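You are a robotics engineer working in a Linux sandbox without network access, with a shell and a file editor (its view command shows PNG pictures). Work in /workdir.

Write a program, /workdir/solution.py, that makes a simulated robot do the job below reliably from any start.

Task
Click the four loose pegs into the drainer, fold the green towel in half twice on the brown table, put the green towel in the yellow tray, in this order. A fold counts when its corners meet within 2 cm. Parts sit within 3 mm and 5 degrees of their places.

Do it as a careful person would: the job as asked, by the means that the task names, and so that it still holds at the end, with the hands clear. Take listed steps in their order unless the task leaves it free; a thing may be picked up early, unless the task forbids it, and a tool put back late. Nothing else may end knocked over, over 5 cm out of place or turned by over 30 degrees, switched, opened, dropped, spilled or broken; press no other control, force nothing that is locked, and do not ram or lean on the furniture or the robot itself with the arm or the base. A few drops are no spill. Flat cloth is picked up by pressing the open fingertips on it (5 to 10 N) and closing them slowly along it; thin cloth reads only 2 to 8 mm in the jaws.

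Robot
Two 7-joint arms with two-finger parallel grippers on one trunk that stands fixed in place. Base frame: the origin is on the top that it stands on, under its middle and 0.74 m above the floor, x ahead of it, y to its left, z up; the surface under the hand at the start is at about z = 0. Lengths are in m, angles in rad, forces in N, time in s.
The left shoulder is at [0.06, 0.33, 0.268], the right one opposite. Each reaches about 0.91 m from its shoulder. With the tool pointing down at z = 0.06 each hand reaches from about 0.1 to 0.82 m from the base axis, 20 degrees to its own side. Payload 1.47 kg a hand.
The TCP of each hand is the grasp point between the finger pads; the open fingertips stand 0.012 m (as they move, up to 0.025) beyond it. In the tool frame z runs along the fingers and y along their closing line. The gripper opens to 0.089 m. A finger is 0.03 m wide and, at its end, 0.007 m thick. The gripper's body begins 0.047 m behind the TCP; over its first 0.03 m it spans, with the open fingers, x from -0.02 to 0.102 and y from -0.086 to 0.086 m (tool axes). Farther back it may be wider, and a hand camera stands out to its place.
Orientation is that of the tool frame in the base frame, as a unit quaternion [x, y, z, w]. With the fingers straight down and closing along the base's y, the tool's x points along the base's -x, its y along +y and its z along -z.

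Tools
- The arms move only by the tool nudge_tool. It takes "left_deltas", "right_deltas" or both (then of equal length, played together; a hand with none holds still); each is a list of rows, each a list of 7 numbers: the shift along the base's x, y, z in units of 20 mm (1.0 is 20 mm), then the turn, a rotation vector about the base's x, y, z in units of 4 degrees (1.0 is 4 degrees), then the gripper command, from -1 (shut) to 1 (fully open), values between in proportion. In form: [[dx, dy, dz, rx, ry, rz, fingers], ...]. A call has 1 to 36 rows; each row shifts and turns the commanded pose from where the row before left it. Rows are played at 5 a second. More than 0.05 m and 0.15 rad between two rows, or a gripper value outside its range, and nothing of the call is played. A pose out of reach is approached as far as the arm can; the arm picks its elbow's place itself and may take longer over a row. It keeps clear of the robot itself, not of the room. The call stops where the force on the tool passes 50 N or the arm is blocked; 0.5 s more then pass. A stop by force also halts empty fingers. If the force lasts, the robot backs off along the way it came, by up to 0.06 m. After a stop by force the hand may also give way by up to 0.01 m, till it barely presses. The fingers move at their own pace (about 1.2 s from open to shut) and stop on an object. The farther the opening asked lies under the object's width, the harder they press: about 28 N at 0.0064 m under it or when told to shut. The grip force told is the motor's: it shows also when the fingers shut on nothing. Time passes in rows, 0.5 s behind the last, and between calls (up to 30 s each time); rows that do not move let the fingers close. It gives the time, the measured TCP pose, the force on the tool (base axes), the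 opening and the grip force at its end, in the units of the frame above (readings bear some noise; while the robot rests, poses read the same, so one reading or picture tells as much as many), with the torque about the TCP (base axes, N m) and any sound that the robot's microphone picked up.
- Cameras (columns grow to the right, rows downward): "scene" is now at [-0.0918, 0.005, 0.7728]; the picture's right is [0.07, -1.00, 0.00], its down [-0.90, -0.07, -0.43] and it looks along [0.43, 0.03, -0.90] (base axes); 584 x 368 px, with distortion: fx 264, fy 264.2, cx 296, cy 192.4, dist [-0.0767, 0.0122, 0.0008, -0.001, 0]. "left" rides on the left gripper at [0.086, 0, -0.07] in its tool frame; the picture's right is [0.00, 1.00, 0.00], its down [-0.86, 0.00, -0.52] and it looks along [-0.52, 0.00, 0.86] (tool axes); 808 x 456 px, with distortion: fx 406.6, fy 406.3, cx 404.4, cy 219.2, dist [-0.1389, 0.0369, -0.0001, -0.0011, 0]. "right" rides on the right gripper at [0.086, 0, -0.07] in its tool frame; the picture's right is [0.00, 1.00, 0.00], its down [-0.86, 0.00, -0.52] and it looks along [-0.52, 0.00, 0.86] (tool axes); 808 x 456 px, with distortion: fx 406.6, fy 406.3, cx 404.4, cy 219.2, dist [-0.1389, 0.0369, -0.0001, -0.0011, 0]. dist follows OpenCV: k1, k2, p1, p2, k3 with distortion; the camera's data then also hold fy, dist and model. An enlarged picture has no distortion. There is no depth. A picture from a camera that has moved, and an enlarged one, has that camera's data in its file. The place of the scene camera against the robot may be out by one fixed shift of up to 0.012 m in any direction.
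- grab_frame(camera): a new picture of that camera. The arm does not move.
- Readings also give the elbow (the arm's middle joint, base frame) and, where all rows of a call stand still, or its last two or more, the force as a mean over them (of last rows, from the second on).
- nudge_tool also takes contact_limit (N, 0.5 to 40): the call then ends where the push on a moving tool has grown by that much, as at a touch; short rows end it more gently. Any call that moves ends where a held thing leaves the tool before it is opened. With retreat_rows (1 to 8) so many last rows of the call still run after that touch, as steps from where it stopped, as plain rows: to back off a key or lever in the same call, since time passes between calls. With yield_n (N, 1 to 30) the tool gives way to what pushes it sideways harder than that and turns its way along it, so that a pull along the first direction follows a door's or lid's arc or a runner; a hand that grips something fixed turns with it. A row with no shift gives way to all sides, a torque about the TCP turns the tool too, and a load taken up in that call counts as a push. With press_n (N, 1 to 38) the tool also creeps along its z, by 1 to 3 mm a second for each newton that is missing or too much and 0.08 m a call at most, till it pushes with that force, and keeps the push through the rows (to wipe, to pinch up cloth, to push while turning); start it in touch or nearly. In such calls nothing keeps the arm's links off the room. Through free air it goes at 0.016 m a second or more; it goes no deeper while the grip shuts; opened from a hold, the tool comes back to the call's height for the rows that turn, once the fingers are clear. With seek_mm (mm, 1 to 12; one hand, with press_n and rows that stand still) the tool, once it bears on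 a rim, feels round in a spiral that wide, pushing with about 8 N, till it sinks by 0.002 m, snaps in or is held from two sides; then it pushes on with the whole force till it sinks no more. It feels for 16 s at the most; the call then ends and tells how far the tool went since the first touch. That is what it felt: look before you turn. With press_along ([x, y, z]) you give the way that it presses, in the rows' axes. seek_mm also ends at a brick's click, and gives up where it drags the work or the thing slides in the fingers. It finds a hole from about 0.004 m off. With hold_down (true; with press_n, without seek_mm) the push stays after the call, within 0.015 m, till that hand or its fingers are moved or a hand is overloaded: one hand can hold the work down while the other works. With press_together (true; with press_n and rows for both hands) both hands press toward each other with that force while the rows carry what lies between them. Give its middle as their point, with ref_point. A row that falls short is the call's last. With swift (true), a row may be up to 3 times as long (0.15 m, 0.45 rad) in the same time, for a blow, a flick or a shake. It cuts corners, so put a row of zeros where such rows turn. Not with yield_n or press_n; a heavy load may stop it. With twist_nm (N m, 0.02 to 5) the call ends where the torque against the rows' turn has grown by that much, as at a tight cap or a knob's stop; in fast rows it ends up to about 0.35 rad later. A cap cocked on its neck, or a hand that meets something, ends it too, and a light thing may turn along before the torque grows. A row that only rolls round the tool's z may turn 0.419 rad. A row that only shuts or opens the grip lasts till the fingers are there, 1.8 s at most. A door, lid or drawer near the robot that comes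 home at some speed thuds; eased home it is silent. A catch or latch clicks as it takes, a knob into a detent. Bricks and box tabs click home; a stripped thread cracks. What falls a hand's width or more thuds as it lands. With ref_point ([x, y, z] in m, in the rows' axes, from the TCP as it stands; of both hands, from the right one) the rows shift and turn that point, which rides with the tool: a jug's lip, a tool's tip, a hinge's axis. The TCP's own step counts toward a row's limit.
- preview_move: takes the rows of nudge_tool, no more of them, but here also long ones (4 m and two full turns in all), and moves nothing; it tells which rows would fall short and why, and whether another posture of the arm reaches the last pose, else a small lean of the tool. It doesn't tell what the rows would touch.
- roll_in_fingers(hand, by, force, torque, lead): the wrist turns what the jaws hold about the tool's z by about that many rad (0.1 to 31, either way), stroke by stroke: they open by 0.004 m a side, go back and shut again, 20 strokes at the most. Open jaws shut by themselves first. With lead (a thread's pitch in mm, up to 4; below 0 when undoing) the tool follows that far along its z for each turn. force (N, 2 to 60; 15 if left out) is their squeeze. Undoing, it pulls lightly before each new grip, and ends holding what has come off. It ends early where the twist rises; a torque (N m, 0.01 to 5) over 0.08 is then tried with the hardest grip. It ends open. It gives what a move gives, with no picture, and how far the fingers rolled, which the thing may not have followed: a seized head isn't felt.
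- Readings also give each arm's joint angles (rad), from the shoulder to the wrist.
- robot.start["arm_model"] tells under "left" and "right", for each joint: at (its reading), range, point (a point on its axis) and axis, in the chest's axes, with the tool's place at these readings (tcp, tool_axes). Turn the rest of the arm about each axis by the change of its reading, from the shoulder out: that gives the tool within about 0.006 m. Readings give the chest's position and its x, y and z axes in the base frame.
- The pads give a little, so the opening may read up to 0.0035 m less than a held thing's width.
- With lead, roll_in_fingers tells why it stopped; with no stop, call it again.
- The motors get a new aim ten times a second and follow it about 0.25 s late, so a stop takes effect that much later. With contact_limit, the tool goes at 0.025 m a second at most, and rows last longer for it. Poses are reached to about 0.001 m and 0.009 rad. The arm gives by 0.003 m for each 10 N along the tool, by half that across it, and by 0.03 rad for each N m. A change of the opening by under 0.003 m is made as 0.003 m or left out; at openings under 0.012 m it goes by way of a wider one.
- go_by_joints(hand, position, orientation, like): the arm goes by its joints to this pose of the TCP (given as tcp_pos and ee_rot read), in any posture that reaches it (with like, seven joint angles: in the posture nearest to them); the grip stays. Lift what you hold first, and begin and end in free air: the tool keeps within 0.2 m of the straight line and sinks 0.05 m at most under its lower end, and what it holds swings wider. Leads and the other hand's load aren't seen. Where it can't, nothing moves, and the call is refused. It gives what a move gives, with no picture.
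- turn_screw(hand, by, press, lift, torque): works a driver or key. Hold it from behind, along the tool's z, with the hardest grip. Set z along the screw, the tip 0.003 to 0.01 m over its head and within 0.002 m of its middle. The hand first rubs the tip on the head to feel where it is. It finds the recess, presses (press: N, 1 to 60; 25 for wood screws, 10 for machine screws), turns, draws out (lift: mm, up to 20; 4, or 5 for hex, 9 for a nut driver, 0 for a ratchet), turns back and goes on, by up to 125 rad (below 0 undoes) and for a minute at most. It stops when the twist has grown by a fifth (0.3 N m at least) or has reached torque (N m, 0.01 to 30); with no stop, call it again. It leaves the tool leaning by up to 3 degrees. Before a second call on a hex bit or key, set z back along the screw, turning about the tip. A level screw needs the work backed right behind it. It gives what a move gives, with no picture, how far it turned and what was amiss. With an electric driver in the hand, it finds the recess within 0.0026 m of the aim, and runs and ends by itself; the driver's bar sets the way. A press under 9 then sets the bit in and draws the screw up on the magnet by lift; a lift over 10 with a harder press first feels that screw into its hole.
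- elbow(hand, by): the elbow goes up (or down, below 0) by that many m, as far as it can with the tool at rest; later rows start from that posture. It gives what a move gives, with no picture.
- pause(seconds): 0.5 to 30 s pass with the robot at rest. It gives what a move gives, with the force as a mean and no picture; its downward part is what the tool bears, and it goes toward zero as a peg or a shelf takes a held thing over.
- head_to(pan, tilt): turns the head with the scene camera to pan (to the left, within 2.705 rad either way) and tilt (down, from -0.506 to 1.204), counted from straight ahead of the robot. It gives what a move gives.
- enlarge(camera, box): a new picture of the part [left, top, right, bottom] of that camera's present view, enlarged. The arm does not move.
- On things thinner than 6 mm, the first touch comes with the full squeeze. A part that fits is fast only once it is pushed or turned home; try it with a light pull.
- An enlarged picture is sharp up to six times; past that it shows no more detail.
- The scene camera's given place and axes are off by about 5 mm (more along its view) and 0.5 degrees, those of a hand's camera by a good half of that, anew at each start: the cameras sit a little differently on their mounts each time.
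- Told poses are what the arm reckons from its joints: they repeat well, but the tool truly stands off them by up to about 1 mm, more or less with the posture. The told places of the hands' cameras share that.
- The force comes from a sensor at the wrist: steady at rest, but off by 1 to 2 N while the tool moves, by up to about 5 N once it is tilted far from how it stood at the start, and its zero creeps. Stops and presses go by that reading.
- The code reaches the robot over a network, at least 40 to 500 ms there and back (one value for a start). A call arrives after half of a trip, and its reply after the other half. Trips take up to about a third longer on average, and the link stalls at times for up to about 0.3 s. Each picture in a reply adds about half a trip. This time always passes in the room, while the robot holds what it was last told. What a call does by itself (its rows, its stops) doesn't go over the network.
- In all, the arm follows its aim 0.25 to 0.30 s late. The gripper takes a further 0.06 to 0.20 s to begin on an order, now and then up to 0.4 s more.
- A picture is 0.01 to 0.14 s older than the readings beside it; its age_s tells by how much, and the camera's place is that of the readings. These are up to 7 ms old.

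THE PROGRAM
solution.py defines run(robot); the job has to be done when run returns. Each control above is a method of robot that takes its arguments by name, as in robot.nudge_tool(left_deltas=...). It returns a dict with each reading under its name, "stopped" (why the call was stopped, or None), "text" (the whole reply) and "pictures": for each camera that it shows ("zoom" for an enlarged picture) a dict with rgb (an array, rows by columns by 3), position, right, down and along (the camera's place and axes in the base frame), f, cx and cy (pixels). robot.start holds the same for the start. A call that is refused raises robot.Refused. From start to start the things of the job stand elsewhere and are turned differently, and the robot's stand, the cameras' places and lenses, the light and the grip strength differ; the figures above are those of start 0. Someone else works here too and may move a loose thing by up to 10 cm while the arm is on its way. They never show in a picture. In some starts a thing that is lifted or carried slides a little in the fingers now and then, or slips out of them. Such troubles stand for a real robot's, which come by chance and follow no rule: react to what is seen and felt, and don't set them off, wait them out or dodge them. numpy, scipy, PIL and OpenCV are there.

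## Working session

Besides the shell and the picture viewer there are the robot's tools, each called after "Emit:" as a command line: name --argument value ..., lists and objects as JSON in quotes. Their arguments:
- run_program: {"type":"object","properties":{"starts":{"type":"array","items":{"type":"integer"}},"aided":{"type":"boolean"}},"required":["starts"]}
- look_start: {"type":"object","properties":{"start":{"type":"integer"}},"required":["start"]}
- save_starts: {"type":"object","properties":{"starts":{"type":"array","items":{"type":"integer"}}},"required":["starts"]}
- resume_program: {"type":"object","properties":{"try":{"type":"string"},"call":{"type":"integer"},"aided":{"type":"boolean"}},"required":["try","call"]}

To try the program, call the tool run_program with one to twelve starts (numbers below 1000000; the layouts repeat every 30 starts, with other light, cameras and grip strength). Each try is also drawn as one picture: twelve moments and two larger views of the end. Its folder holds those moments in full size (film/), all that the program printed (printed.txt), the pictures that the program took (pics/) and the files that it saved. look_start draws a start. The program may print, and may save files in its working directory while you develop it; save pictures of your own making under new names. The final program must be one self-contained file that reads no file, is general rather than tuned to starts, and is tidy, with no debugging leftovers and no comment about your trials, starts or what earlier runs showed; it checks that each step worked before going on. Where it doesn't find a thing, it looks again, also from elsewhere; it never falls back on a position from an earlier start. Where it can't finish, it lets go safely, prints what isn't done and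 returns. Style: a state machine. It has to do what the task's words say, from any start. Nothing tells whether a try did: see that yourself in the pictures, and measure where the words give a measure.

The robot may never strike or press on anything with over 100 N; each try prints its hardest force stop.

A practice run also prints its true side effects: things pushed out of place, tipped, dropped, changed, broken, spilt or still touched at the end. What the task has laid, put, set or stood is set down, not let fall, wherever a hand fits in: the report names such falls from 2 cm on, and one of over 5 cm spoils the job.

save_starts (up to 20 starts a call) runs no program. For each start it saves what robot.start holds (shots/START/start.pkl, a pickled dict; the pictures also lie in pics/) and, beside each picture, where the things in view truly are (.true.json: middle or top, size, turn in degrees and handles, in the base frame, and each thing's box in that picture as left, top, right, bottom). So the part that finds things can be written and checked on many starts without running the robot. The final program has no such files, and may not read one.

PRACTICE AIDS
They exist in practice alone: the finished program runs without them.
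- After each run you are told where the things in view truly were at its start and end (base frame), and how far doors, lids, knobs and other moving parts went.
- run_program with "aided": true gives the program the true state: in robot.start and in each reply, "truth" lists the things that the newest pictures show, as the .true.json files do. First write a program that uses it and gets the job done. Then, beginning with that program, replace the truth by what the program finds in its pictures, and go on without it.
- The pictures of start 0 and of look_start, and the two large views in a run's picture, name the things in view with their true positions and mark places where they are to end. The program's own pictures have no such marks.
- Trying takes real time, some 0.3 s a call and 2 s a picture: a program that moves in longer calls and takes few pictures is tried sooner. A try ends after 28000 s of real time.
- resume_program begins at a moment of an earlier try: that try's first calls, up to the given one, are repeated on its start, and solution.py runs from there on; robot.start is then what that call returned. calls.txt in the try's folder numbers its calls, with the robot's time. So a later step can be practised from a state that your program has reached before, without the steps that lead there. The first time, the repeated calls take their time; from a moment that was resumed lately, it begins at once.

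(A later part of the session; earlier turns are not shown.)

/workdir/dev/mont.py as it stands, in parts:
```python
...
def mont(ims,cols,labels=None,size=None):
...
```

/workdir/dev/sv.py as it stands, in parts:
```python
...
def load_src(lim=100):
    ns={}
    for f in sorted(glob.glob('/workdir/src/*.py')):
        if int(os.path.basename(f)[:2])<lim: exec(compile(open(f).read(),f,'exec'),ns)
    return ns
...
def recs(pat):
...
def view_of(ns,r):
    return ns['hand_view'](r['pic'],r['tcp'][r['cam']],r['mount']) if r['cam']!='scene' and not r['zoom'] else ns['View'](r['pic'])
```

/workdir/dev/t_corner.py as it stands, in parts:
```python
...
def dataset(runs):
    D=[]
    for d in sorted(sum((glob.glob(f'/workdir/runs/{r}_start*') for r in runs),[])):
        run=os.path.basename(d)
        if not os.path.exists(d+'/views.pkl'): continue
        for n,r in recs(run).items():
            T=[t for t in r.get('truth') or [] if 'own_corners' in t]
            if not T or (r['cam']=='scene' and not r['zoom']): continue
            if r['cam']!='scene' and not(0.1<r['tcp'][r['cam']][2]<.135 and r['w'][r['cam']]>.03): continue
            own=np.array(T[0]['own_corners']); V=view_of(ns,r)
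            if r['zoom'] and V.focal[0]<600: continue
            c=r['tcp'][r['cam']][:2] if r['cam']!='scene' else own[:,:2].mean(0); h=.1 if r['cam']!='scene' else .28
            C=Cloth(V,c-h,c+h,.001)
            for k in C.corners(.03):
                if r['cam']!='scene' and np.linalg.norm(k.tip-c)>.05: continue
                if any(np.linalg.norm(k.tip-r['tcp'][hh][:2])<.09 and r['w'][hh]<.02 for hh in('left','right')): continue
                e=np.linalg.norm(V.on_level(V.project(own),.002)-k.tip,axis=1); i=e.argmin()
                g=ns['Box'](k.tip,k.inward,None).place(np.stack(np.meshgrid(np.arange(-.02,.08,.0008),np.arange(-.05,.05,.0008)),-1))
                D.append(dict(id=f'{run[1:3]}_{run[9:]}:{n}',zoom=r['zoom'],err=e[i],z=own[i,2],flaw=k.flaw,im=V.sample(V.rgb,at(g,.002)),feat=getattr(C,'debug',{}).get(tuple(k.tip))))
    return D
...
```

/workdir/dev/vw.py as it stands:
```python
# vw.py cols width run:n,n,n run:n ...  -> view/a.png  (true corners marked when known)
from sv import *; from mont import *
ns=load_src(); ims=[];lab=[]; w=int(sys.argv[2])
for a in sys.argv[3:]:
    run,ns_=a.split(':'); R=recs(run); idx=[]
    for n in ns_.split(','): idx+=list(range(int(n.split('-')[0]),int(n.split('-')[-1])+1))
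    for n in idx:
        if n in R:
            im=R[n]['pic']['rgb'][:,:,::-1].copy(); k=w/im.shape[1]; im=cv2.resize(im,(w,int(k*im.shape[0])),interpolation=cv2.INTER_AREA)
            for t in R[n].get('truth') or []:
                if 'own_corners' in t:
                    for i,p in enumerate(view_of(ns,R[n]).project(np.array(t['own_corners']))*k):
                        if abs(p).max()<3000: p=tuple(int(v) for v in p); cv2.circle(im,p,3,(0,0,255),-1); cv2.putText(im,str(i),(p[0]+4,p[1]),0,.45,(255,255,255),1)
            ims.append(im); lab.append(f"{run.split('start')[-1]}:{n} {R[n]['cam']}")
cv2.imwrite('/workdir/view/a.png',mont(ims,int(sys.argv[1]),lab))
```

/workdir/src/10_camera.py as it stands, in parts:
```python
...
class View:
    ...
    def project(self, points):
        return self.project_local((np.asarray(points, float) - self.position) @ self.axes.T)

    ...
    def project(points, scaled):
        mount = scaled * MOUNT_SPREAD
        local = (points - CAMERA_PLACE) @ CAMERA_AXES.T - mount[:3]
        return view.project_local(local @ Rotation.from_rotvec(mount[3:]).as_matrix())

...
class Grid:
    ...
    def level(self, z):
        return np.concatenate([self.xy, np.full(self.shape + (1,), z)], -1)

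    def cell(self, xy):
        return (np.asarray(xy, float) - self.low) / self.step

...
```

View /workdir/view/a.png

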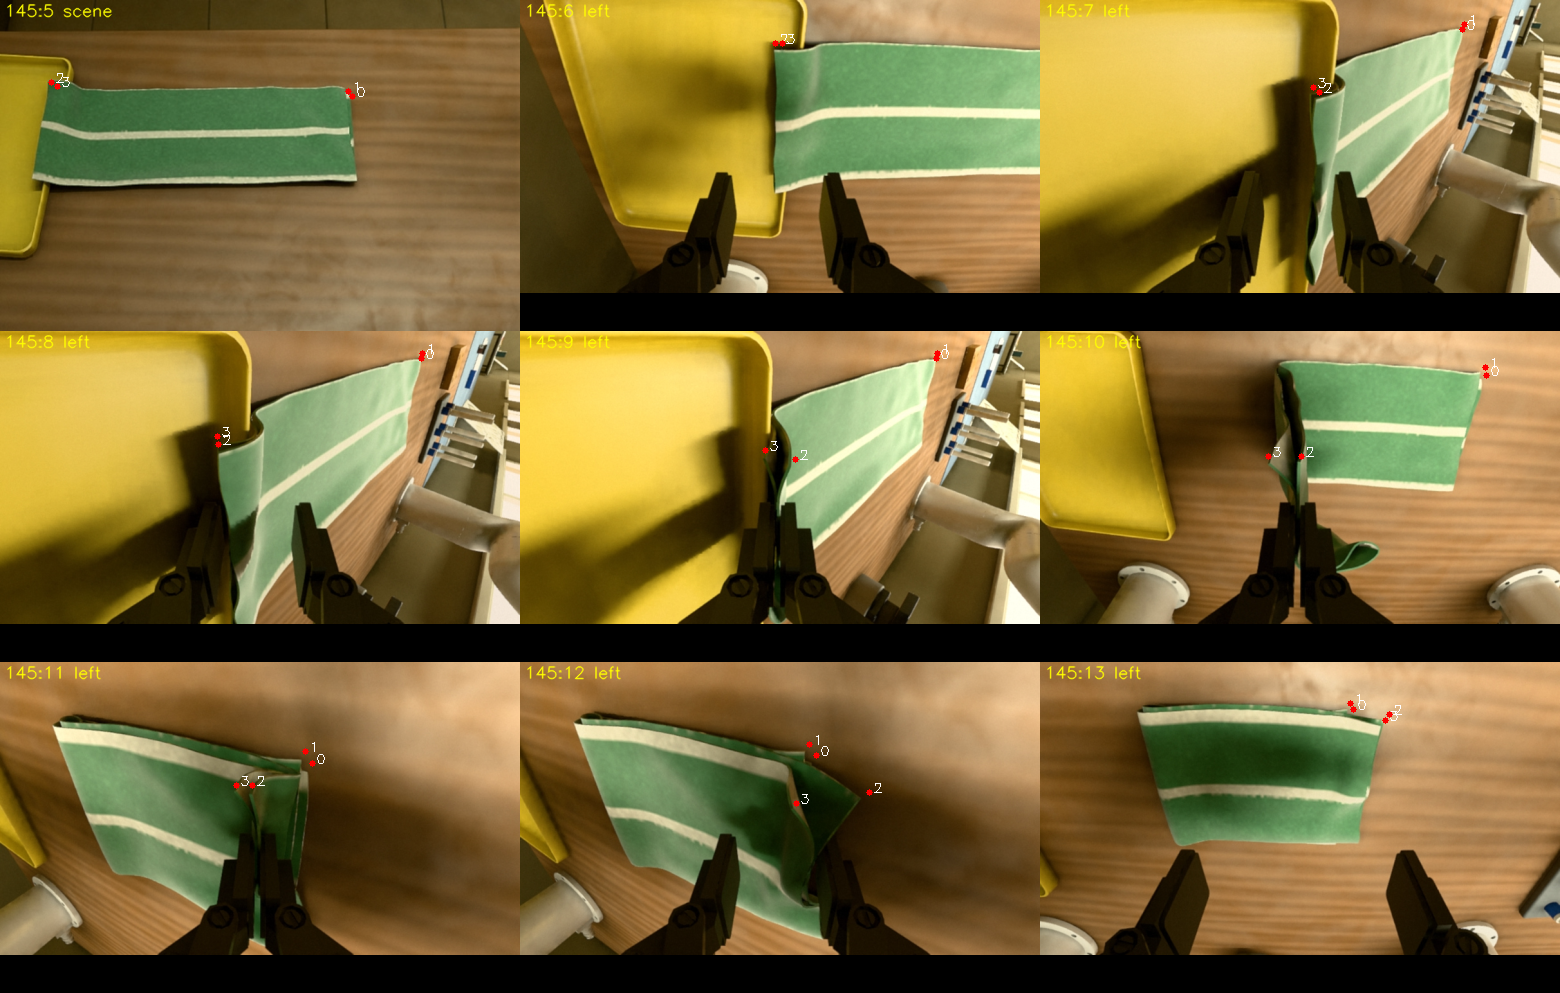

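View /workdir/view/plan.png

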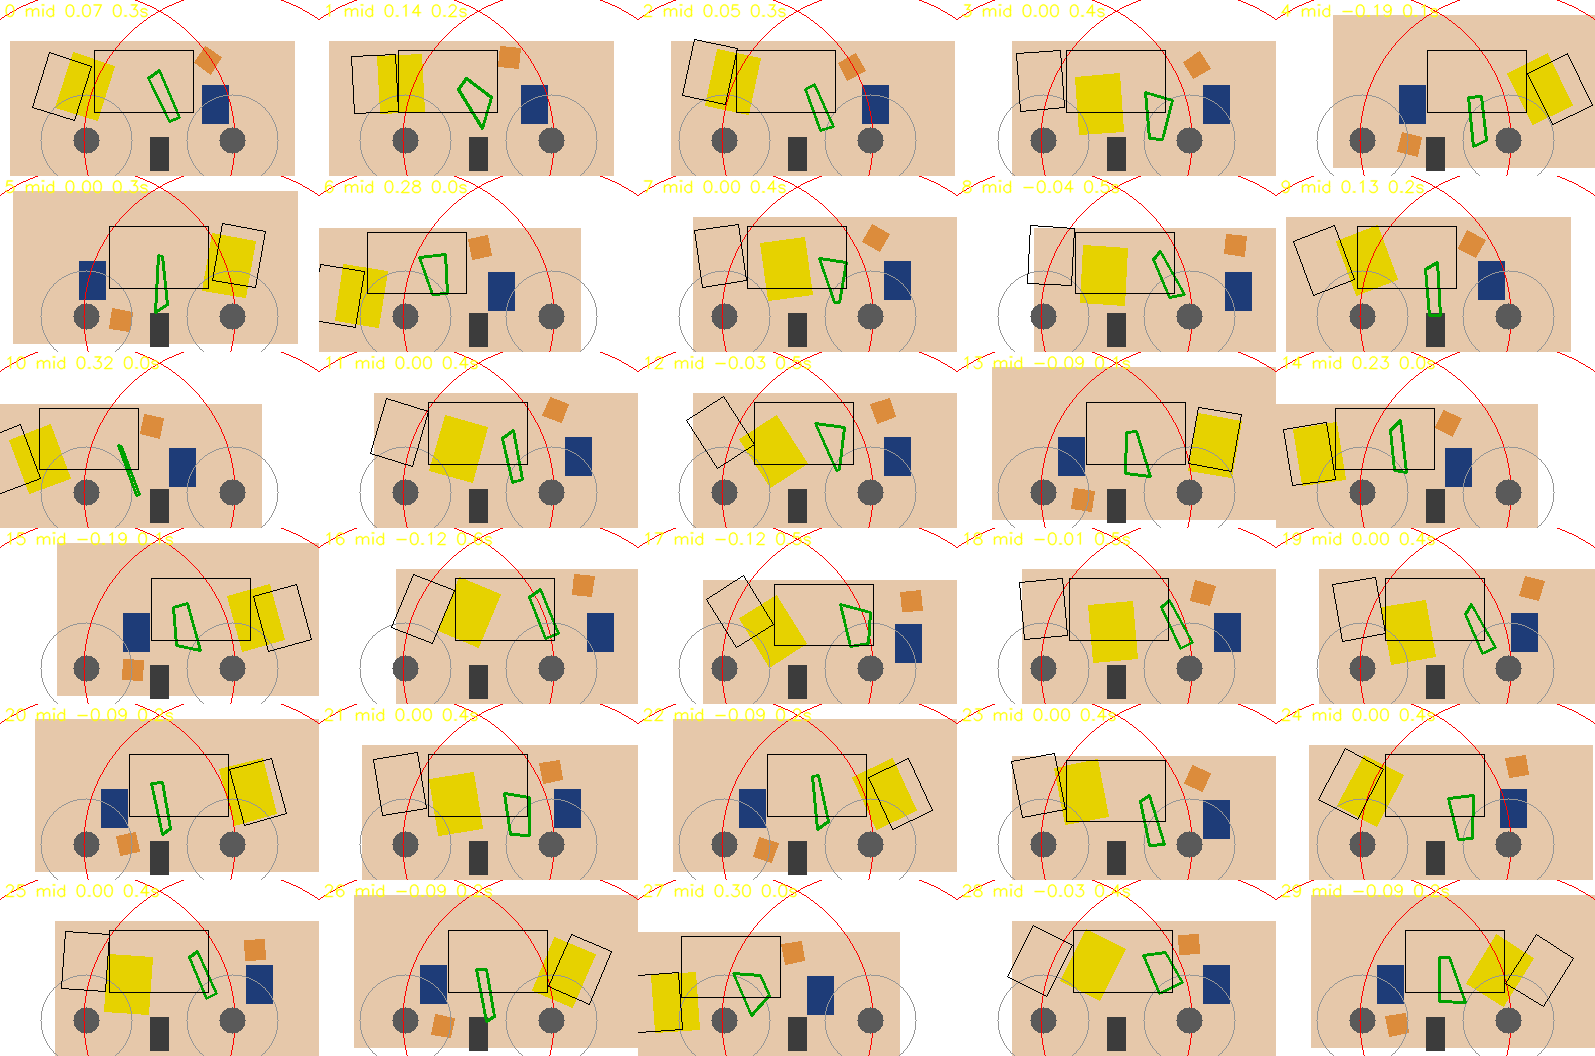

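```bash
cd /workdir
ls runs | tr '\n' ' '; for r in runs/029_*; do echo $r; grep -E "state|corner|SETBACK|stretch|laid" $r/log.txt | sed -n '/make_room/,$p' | awk '{$1="";$2="";print}' | cut -c1-95 | grep -vE "state (open_up|lift)" | head -24 | tr '\n' ';' | sed 's/([^;]*) true/true/g' | cut -c1-700; echo; done; cat dev/sv.py dev/mont.py
```

```text
003_start0 004_start0 005_start0 006_start0 007_start0 008_start0 009_start0 010_start0 011_start0 012_start5 012_start8 013_start5 014_start0 014_start10 014_start15 014_start19 014_start2 014_start24 014_start27 014_start3 014_start4 014_start5 014_start6 014_start8 015_start0 015_start19 015_start5 016_start0 016_start5 017_start30 017_start35 017_start38 017_start45 017_start48 017_start57 018_start35 018_start45 018_start61 018_start62 018_start63 018_start64 018_start73 018_start77 018_start80 018_start82 018_start86 018_start89 019_start45 020_start13 020_start20 020_start22 020_start5 021_start13 021_start22 021_start5 022_start13 022_start20 022_start22 022_start26 022_start5 023_start13 023_start20 023_start22 023_start5 024_start13 024_start20 024_start26 024_start5 025_start10 025_start13 025_start20 025_start26 025_start7 026_start10 026_start13 026_start20 026_start22 026_start4 026_start7 027_start13 028_start1 028_start12 028_start14 028_start15 028_start17 028_start25 028_start26 028_start27 028_start29 028_start5 028_start6 028_start9 029_start120 029_start121 029_start125 029_start128 029_start129 029_start132 029_start134 029_start135 029_start137 029_start145 029_start146 029_start147 030_start128 031_start145 032_start145 033_start145 034_start145 035_start145 036_start145 037_start145 038_start145 039_start145 040_start145 041_start145 042_start145 043_start145 044_start145 045_start145 046_start145 047_start145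 048_start145 runs/029_start120
  v23 state make_room 196;  v25 state take_corner 214;  v27 corner left true#2 2mm z0.001;  v27 state take_tail 256;  v29 corner right true#0 4mm z0.009;  v29 stretch 0.3478 (0.0032 0.0099);  v31 corner left true#1 1mm z0.001;  v31 stretch 0.2341 (0.0023 0.0099);  v33 corner right true#3 3mm z0.011;  v33 stretch 0.362 (0.0023 0.0028);  v35 corner left true#2 4mm z0.006;  v35 stretch 0.2147 (0.0021 0.0028);  v37 corner right None;  v37 SETBACK the towel's free corner could not be pinched;  v38 state put_down 563;  v38 state take_tail 579;  v40 corner right true#0 1mm z0.001;  v40 stretch 0.419 (0.0021 0.0021);  v42 corner left true#3 6mm z0.013;  v42 stretch 0.3126 (0.0028 0.0021);  v43 laid 

runs/029_start121
  v23 state make_room 159;  v25 state take_corner 177;  v27 corner left true#2 49mm z0.001;  v27 state take_tail 225;  v29 corner right true#1 3mm z0.005;  v29 stretch 0.3536 (0.0023 0.002);  v30 laid ([0.2276,0.3105,0.0431] [0.2153,-0.0318,0.042]);  v30 state take_edge 330;  v30 SETBACK stopped in row 5 (left hand): the arm was blocked (upper arm on something outside;  v31 state put_down 335;  v31 state take_corner 336;  v31 SETBACK stopped in row 2 (left hand): the arm was blocked (upper arm on something outside;  v32 state put_down 338;  v32 state take_corner 339;  v32 SETBACK stopped in row 3 (left hand): the arm was blocked (upper arm on something outside;  v33 state put_down 340;  v33 

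runs/029_start125
  v5 state make_room 24;  v7 state take_corner 43;  v9 corner left true#3 43mm z0.020;  v9 state take_tail 82;  v11 corner right true#0 10mm z0.019;  v11 stretch 0.3319 (0.0032 0.002);  v13 corner left true#1 4mm z0.001;  v13 stretch 0.187 (0.002 0.002);  v15 corner right true#3 96mm z0.003;  v15 stretch 0.3389 (0.002 0.0024);  v17 corner left true#0 2mm z0.001;  v17 stretch 0.3075 (0.002 0.0024);  v19 corner right true#2 3mm z0.005;  v19 stretch 0.428 (0.002 0.002);  v21 corner right true#3 3mm z0.012;  v21 stretch 0.3397 (0.002 0.0015);  v22 laid ([0.2197,0.1608,0.0422] [0.219,-0.1606,0.0418]);  v22 state take_edge 545;  v24 corner left true#1 9mm z0.013;  v25 corner right true#2 2mm z0.00

runs/029_start128
  v23 state make_room 173;  v25 state take_corner 196;  v27 corner right true#3 110mm z0.038;  v28 corner right true#0 3mm z0.001;  v28 state take_tail 252;  v30 corner left true#2 1mm z0.001;  v30 stretch 0.4089 (0.002 0.0029);  v32 corner right true#1 3mm z0.001;  v32 stretch 0.3361 (0.002 0.002);  v33 laid ([0.1949,0.1191,0.0419] [0.2006,-0.1948,0.0421]);  v33 state take_edge 415;  v33 SETBACK stopped in row 6 (left hand): the arm was blocked (forearm on something outside);;  v34 state put_down 418;  v34 state take_corner 419;  v36 corner right true#0 1mm z0.001;  v36 state take_tail 445;  v38 corner left true#2 2mm z0.009;  v38 stretch 0.4257 (0.002 0.002);  v40 corner left true#3 1mm z0

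runs/029_start129
  v23 state make_room 200;  v25 state take_corner 226;  v27 corner left true#0 29mm z0.001;  v27 state take_tail 303;  v29 corner right true#2 46mm z0.001;  v29 stretch 0.3786 (0.0036 0.0128);  v31 corner left true#1 4mm z0.013;  v31 stretch 0.3339 (0.0027 0.012);  v33 corner right None;  v33 SETBACK the towel's free corner could not be pinched;  v34 state put_down 496;  v34 state take_tail 513;  v36 corner right true#3 3mm z0.001;  v36 stretch 0.3905 (0.0027 0.0023);  v38 corner right true#2 3mm z0.001;  v38 stretch 0.307 (0.0027 0.0023);  v39 laid ([0.2266,0.2745,0.0425] [0.214,-0.0186,0.0415]);  v39 state take_edge 693;  v39 SETBACK stopped in row 6 (left hand): the arm was blocked (upper

runs/029_start132
  v23 state make_room 170;  v25 state take_corner 193;  v27 corner right true#0 108mm z0.001;  v27 state take_tail 241;  v28 SETBACK the towel's tail could not be pinched;  v29 state put_down 264;  v29 state take_tail 274;  v30 SETBACK the towel's tail could not be pinched;  v31 state put_down 297;  v31 state take_tail 305;  v32 SETBACK the towel's tail could not be pinched;  v33 state put_down 327;  v33 state take_tail 336;  v34 SETBACK the towel's tail could not be pinched;  v35 state put_down 356;  v35 state take_tail 363;  v36 SETBACK the towel's tail could not be pinched;

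runs/029_start134

runs/029_start135
  v5 state make_room 26;  v7 state take_corner 46;  v9 corner right true#2 4mm z0.001;  v9 state take_tail 84;  v11 corner left true#1 36mm z0.007;  v11 stretch 0.3457 (0.0024 0.0019);  v13 corner left true#1 4mm z0.007;  v13 stretch 0.3584 (0.0024 0.0019);  v15 corner left true#0 28mm z0.001;  v15 stretch 0.3586 (0.0101 0.0019);  v17 corner left true#1 28mm z0.001;  v17 stretch 0.3259 (0.0029 0.0019);  v19 corner right None;  v19 SETBACK the towel's free corner could not be pinched;  v20 state put_down 372;  v20 state lay_out 391;  v20 state take_corner 410;  v22 corner right true#2 88mm z0.001;  v22 state take_tail 446;  v24 corner left true#0 7mm z0.004;  v24 stretch 0.3267 (0.0029 0.0029

runs/029_start137
  v23 state make_room 164;  v25 state take_corner 186;  v27 corner right true#0 43mm z0.001;  v27 state take_tail 238;  v29 corner left true#2 4mm z0.001;  v29 stretch 0.3473 (0.0021 0.0038);  v31 corner right true#3 1mm z0.001;  v31 SETBACK the towel's free corner could not be pinched;  v32 state put_down 371;  v32 state lay_out 389;  v32 state take_corner 407;  v34 corner right None;  v35 corner right true#2 35mm z0.039;  v35 state take_tail 453;  v37 corner left true#0 12mm z0.023;  v37 stretch 0.3969 (0.0063 0.0024);  v37 SETBACK the towel slipped out;  v38 state put_down 544;  v38 state take_tail 557;  v40 corner left true#0 8mm z0.006;  v40 stretch 0.3735 (0.0024 0.0024);  v42 corner r

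runs/029_start145
  v23 state make_room 171;  v25 state take_corner 196;  v27 corner left true#0 44mm z0.001;  v27 state take_tail 262;  v29 corner right true#2 3mm z0.001;  v29 stretch 0.3358 (0.005 0.0026);  v30 SETBACK no corner of the towel lies free;  v31 state put_down 368;  v31 state take_corner 384;  v33 corner left true#1 38mm z0.007;  v33 state take_tail 431;  v35 corner right true#2 46mm z0.001;  v35 stretch 0.2627 (0.0036 0.0026);  v36 SETBACK no corner of the towel lies free;  v37 state put_down 542;  v37 state take_corner 558;  v39 corner left true#2 51mm z0.001;  v39 state take_tail 595;  v41 corner right true#0 2mm z0.001;  v41 stretch 0.3674 (0.0023 0.0023);  v43 corner left true#3 3mm z0.001

runs/029_start146
  v5 state make_room 20;  v7 state take_corner 40;  v9 corner right true#2 2mm z0.001;  v9 state take_tail 80;  v11 corner left true#0 3mm z0.001;  v11 stretch 0.3752 (0.0025 0.0029);  v13 corner left true#1 9mm z0.013;  v13 stretch 0.3002 (0.0025 0.0029);  v15 corner right None;  v15 SETBACK the towel's free corner could not be pinched;  v16 state put_down 274;  v16 state lay_out 294;  v16 state take_corner 316;  v18 corner right true#3 0mm z0.003;  v18 state take_tail 357;  v20 corner left true#1 28mm z0.004;  v20 stretch 0.3548 (0.0036 0.0029);  v22 corner right None;  v22 SETBACK the towel's free corner could not be pinched;  v23 state put_down 459;  v23 state lay_out 476;  v23 state tak

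runs/029_start147
  v23 state make_room 168;  v25 state take_corner 190;  v27 corner left true#0 43mm z0.001;  v27 state take_tail 258;  v29 corner right true#2 3mm z0.003;  v29 stretch 0.3801 (0.0037 0.0015);  v31 corner left true#1 3mm z0.011;  v31 stretch 0.3307 (0.003 0.0015);  v33 corner left None;  v33 SETBACK the towel's free corner could not be pinched;  v34 state put_down 444;  v34 state lay_out 458;  v34 state take_corner 473;  v36 corner left true#3 88mm z0.004;  v36 state take_tail 512;  v37 SETBACK the towel's tail could not be pinched;  v38 state put_down 532;  v38 state take_tail 541;  v39 SETBACK the towel's tail could not be pinched;  v40 state put_down 563;  v40 state take_tail 572;  v41 SET

import pickle,glob,json,sys,os
sys.path.insert(0,'/workdir/dev')
def load_src(lim=100):
    ns={}
    for f in sorted(glob.glob('/workdir/src/*.py')):
        if int(os.path.basename(f)[:2])<lim: exec(compile(open(f).read(),f,'exec'),ns)
    return ns
def surveys(pat='014'):
    out={}
    for d in glob.glob(f'/workdir/runs/{pat}_start*'):
        if os.path.exists(d+'/survey.pkl'): out[int(d.split('start')[-1])]=pickle.load(open(d+'/survey.pkl','rb'))
    return dict(sorted(out.items()))
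def views(ns,sv):
    import numpy as np
    V={}
    for h in ns['HANDS']:
        m=ns['find_mount'](ns['View'](sv[h+'_open']))
        if m is None: print('no mount',h); m=np.zeros(6)
        for k in ('_open','_shut'): V[h+k]=ns['hand_view'](sv[h+k],np.array(sv['reading'][h+'_tcp_pos']),m)
    V['scene']=ns['View'](sv['scene']); return V
def truth(s,extra=()):
    out=[]
    for f in glob.glob(f'/workdir/shots/{s}/pics/*.true.json'):
        d=json.load(open(f)); out+=d if isinstance(d,list) else d.get('things',[])
    out+=list(extra); u={}
    for t in out: u[t['name']+str(t.get('centre'))]=t
    return list(u.values())
def get(T,name,key='centre'): return [t for t in T if t['name']==name and key in t]
def rundir(pat):
    return sorted(glob.glob('/workdir/runs/'+pat+('' if 'start' in pat else '*')))[-1]
def recs(pat):
    import cv2
    out={}
    with open(rundir(pat)+'/views.pkl','rb') as f:
        while True:
            try: r=pickle.load(f)
            except EOFError: break
            r['pic']['rgb']=cv2.imdecode(r['pic']['rgb'],1); out[r['n']]=r
    return out
def view_of(ns,r):
    return ns['hand_view'](r['pic'],r['tcp'][r['cam']],r['mount']) if r['cam']!='scene' and not r['zoom'] else ns['View'](r['pic'])
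import cv2,numpy as np
def mont(ims,cols,labels=None,size=None):
    if size: ims=[cv2.resize(i,size,interpolation=cv2.INTER_AREA if size[0]<i.shape[1] else cv2.INTER_CUBIC) for i in ims]
    h=max(i.shape[0] for i in ims); w=max(i.shape[1] for i in ims)
    rows=(len(ims)+cols-1)//cols
    out=np.zeros((rows*h,cols*w,3),np.uint8)
    for k,i in enumerate(ims):
        if i.ndim==2: i=cv2.cvtColor(i,cv2.COLOR_GRAY2BGR)
        y,x=(k//cols)*h,(k%cols)*w
        out[y:y+i.shape[0],x:x+i.shape[1]]=i
        if labels: cv2.putText(out,str(labels[k]),(x+4,y+16),0,0.55,(0,255,255),1,cv2.LINE_AA)
    return out
```

```bash
cd /workdir/dev; cat > lst.py <<'E'
# lst.py RUN STATE OFFSET: view numbers OFFSET after each entry of a state
import sys,glob,re,os
out=[]
for d in sorted(glob.glob(f'/workdir/runs/{sys.argv[1]}*')):
    v=[int(m[1])+int(sys.argv[3]) for l in open(d+'/log.txt') for m in [re.match(rf'c\d+ t\d+ v(\d+) state {sys.argv[2]}',l)] if m]
    if v: out.append(os.path.basename(d)+':'+','.join(map(str,v[:int(sys.argv[4]) if len(sys.argv)>4 else 9])))
print(' '.join(out))
E
python vw.py 5 380 $(python lst.py 029 take_tail 1 3)
```

```text
(no output)
```

View /workdir/view/a.png

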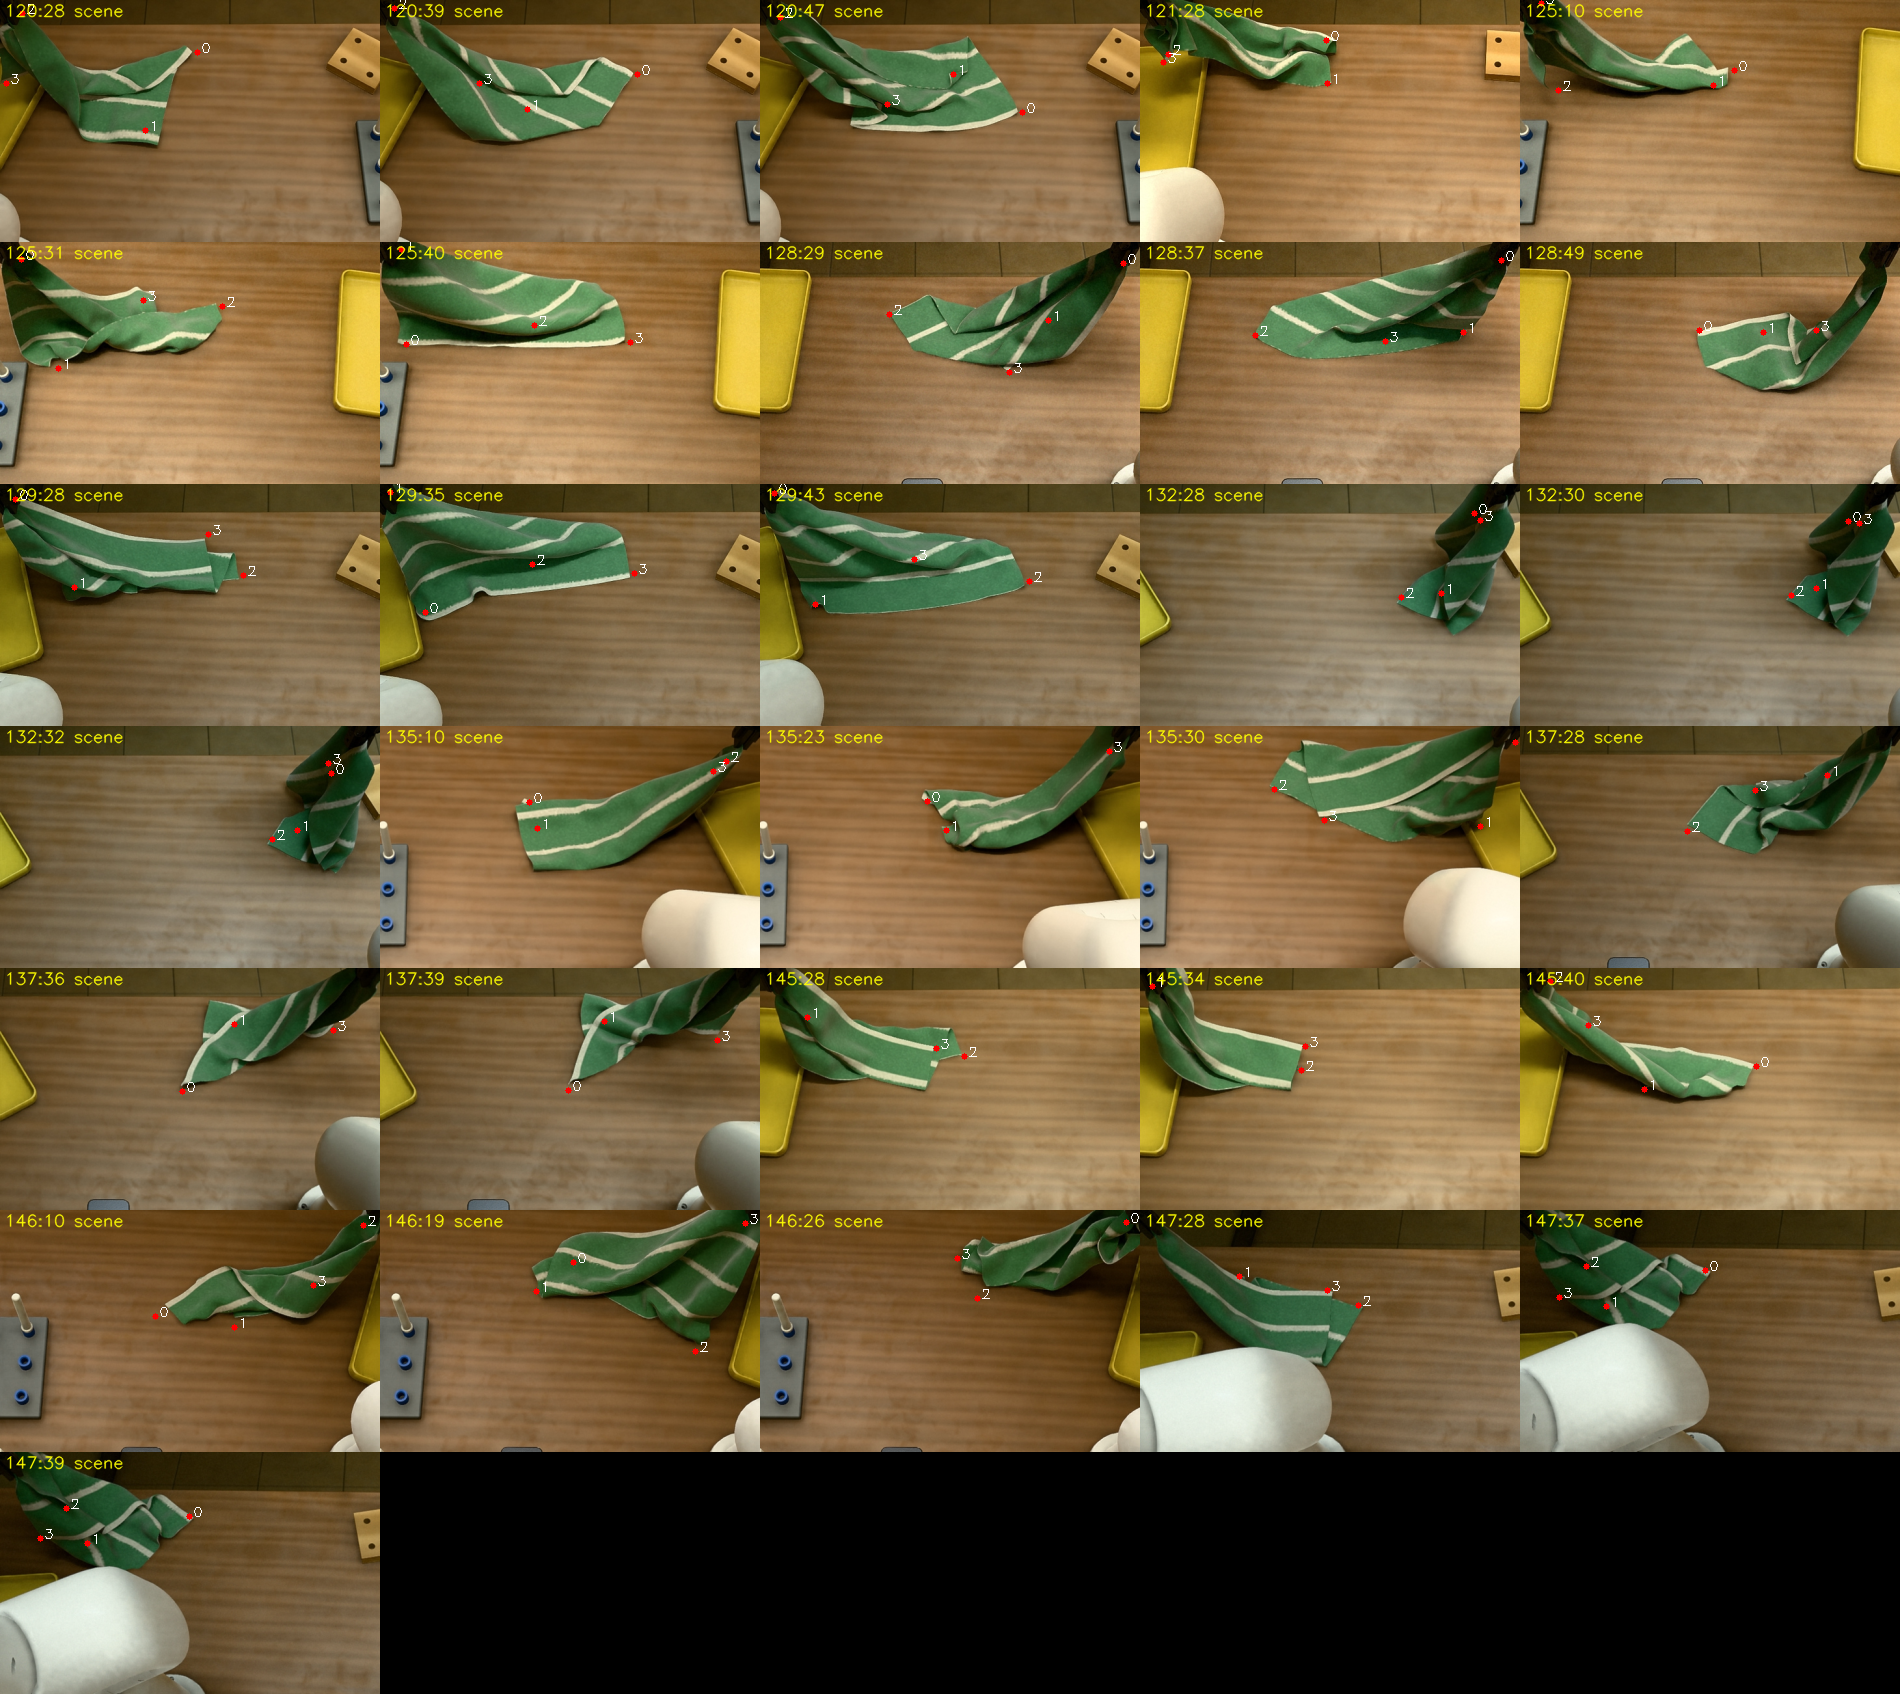

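```bash
cd /workdir/dev; python vw.py 5 380 $(python lst.py 029 open_up 1 3)
```

```text
(no output)
```

View /workdir/view/a.png

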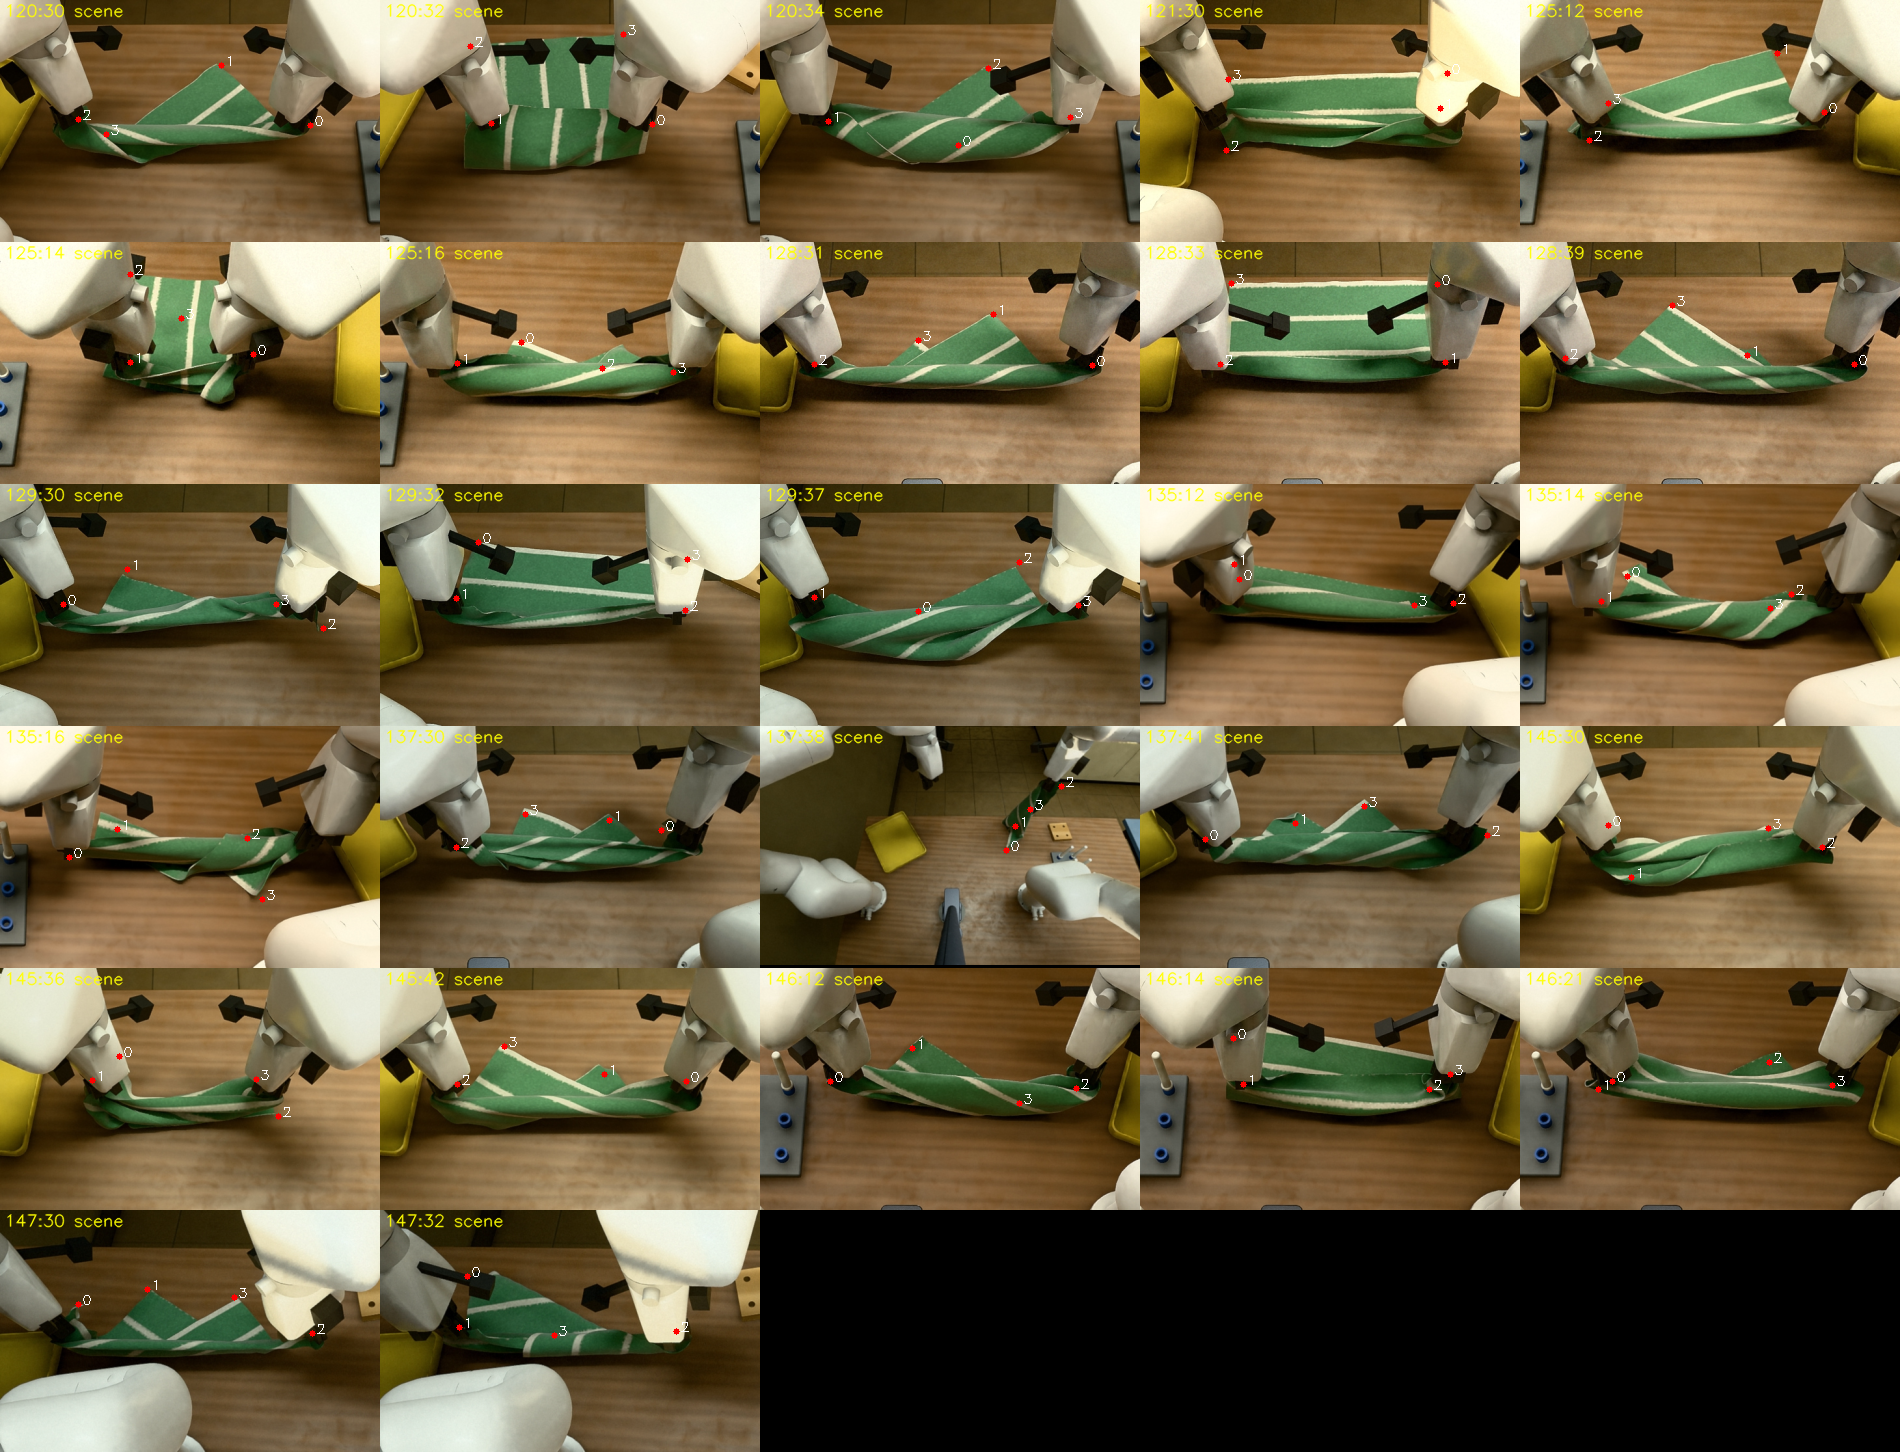

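```bash
cd /workdir/dev; cat > t_heap.py <<'E'
from sv import *; from mont import *
ns=load_src(); ims=[];lab=[]
for d in sorted(glob.glob('/workdir/runs/029_start*')):
    m=[l for l in open(d+'/log.txt') if 'state take_corner' in l]
    if not m: continue
    n=int(m[0].split()[2][1:])+1; r=recs(os.path.basename(d))[n]; v=view_of(ns,r)
    own=[np.array(t['own_corners']) for t in r['truth'] if 'own_corners' in t][0]; c=own.mean(0)[:2]
    g=ns['Grid'](c-.19,c+.19,.001); im=ns['sample'](v.rgb,v.project(g.level(.005)))[:,:,::-1].copy()
    for i,p in enumerate(own): p=tuple(int(x) for x in g.cell(p[:2])); cv2.circle(im,p,3,(0,0,255),-1); cv2.putText(im,str(i),(p[0]+4,p[1]),0,.45,(255,255,255),1)
    ims.append(im); lab.append(d[-3:])
cv2.imwrite('/workdir/view/a.png',mont(ims,4,lab))
E
python t_heap.py
```

```text
(no output)
```

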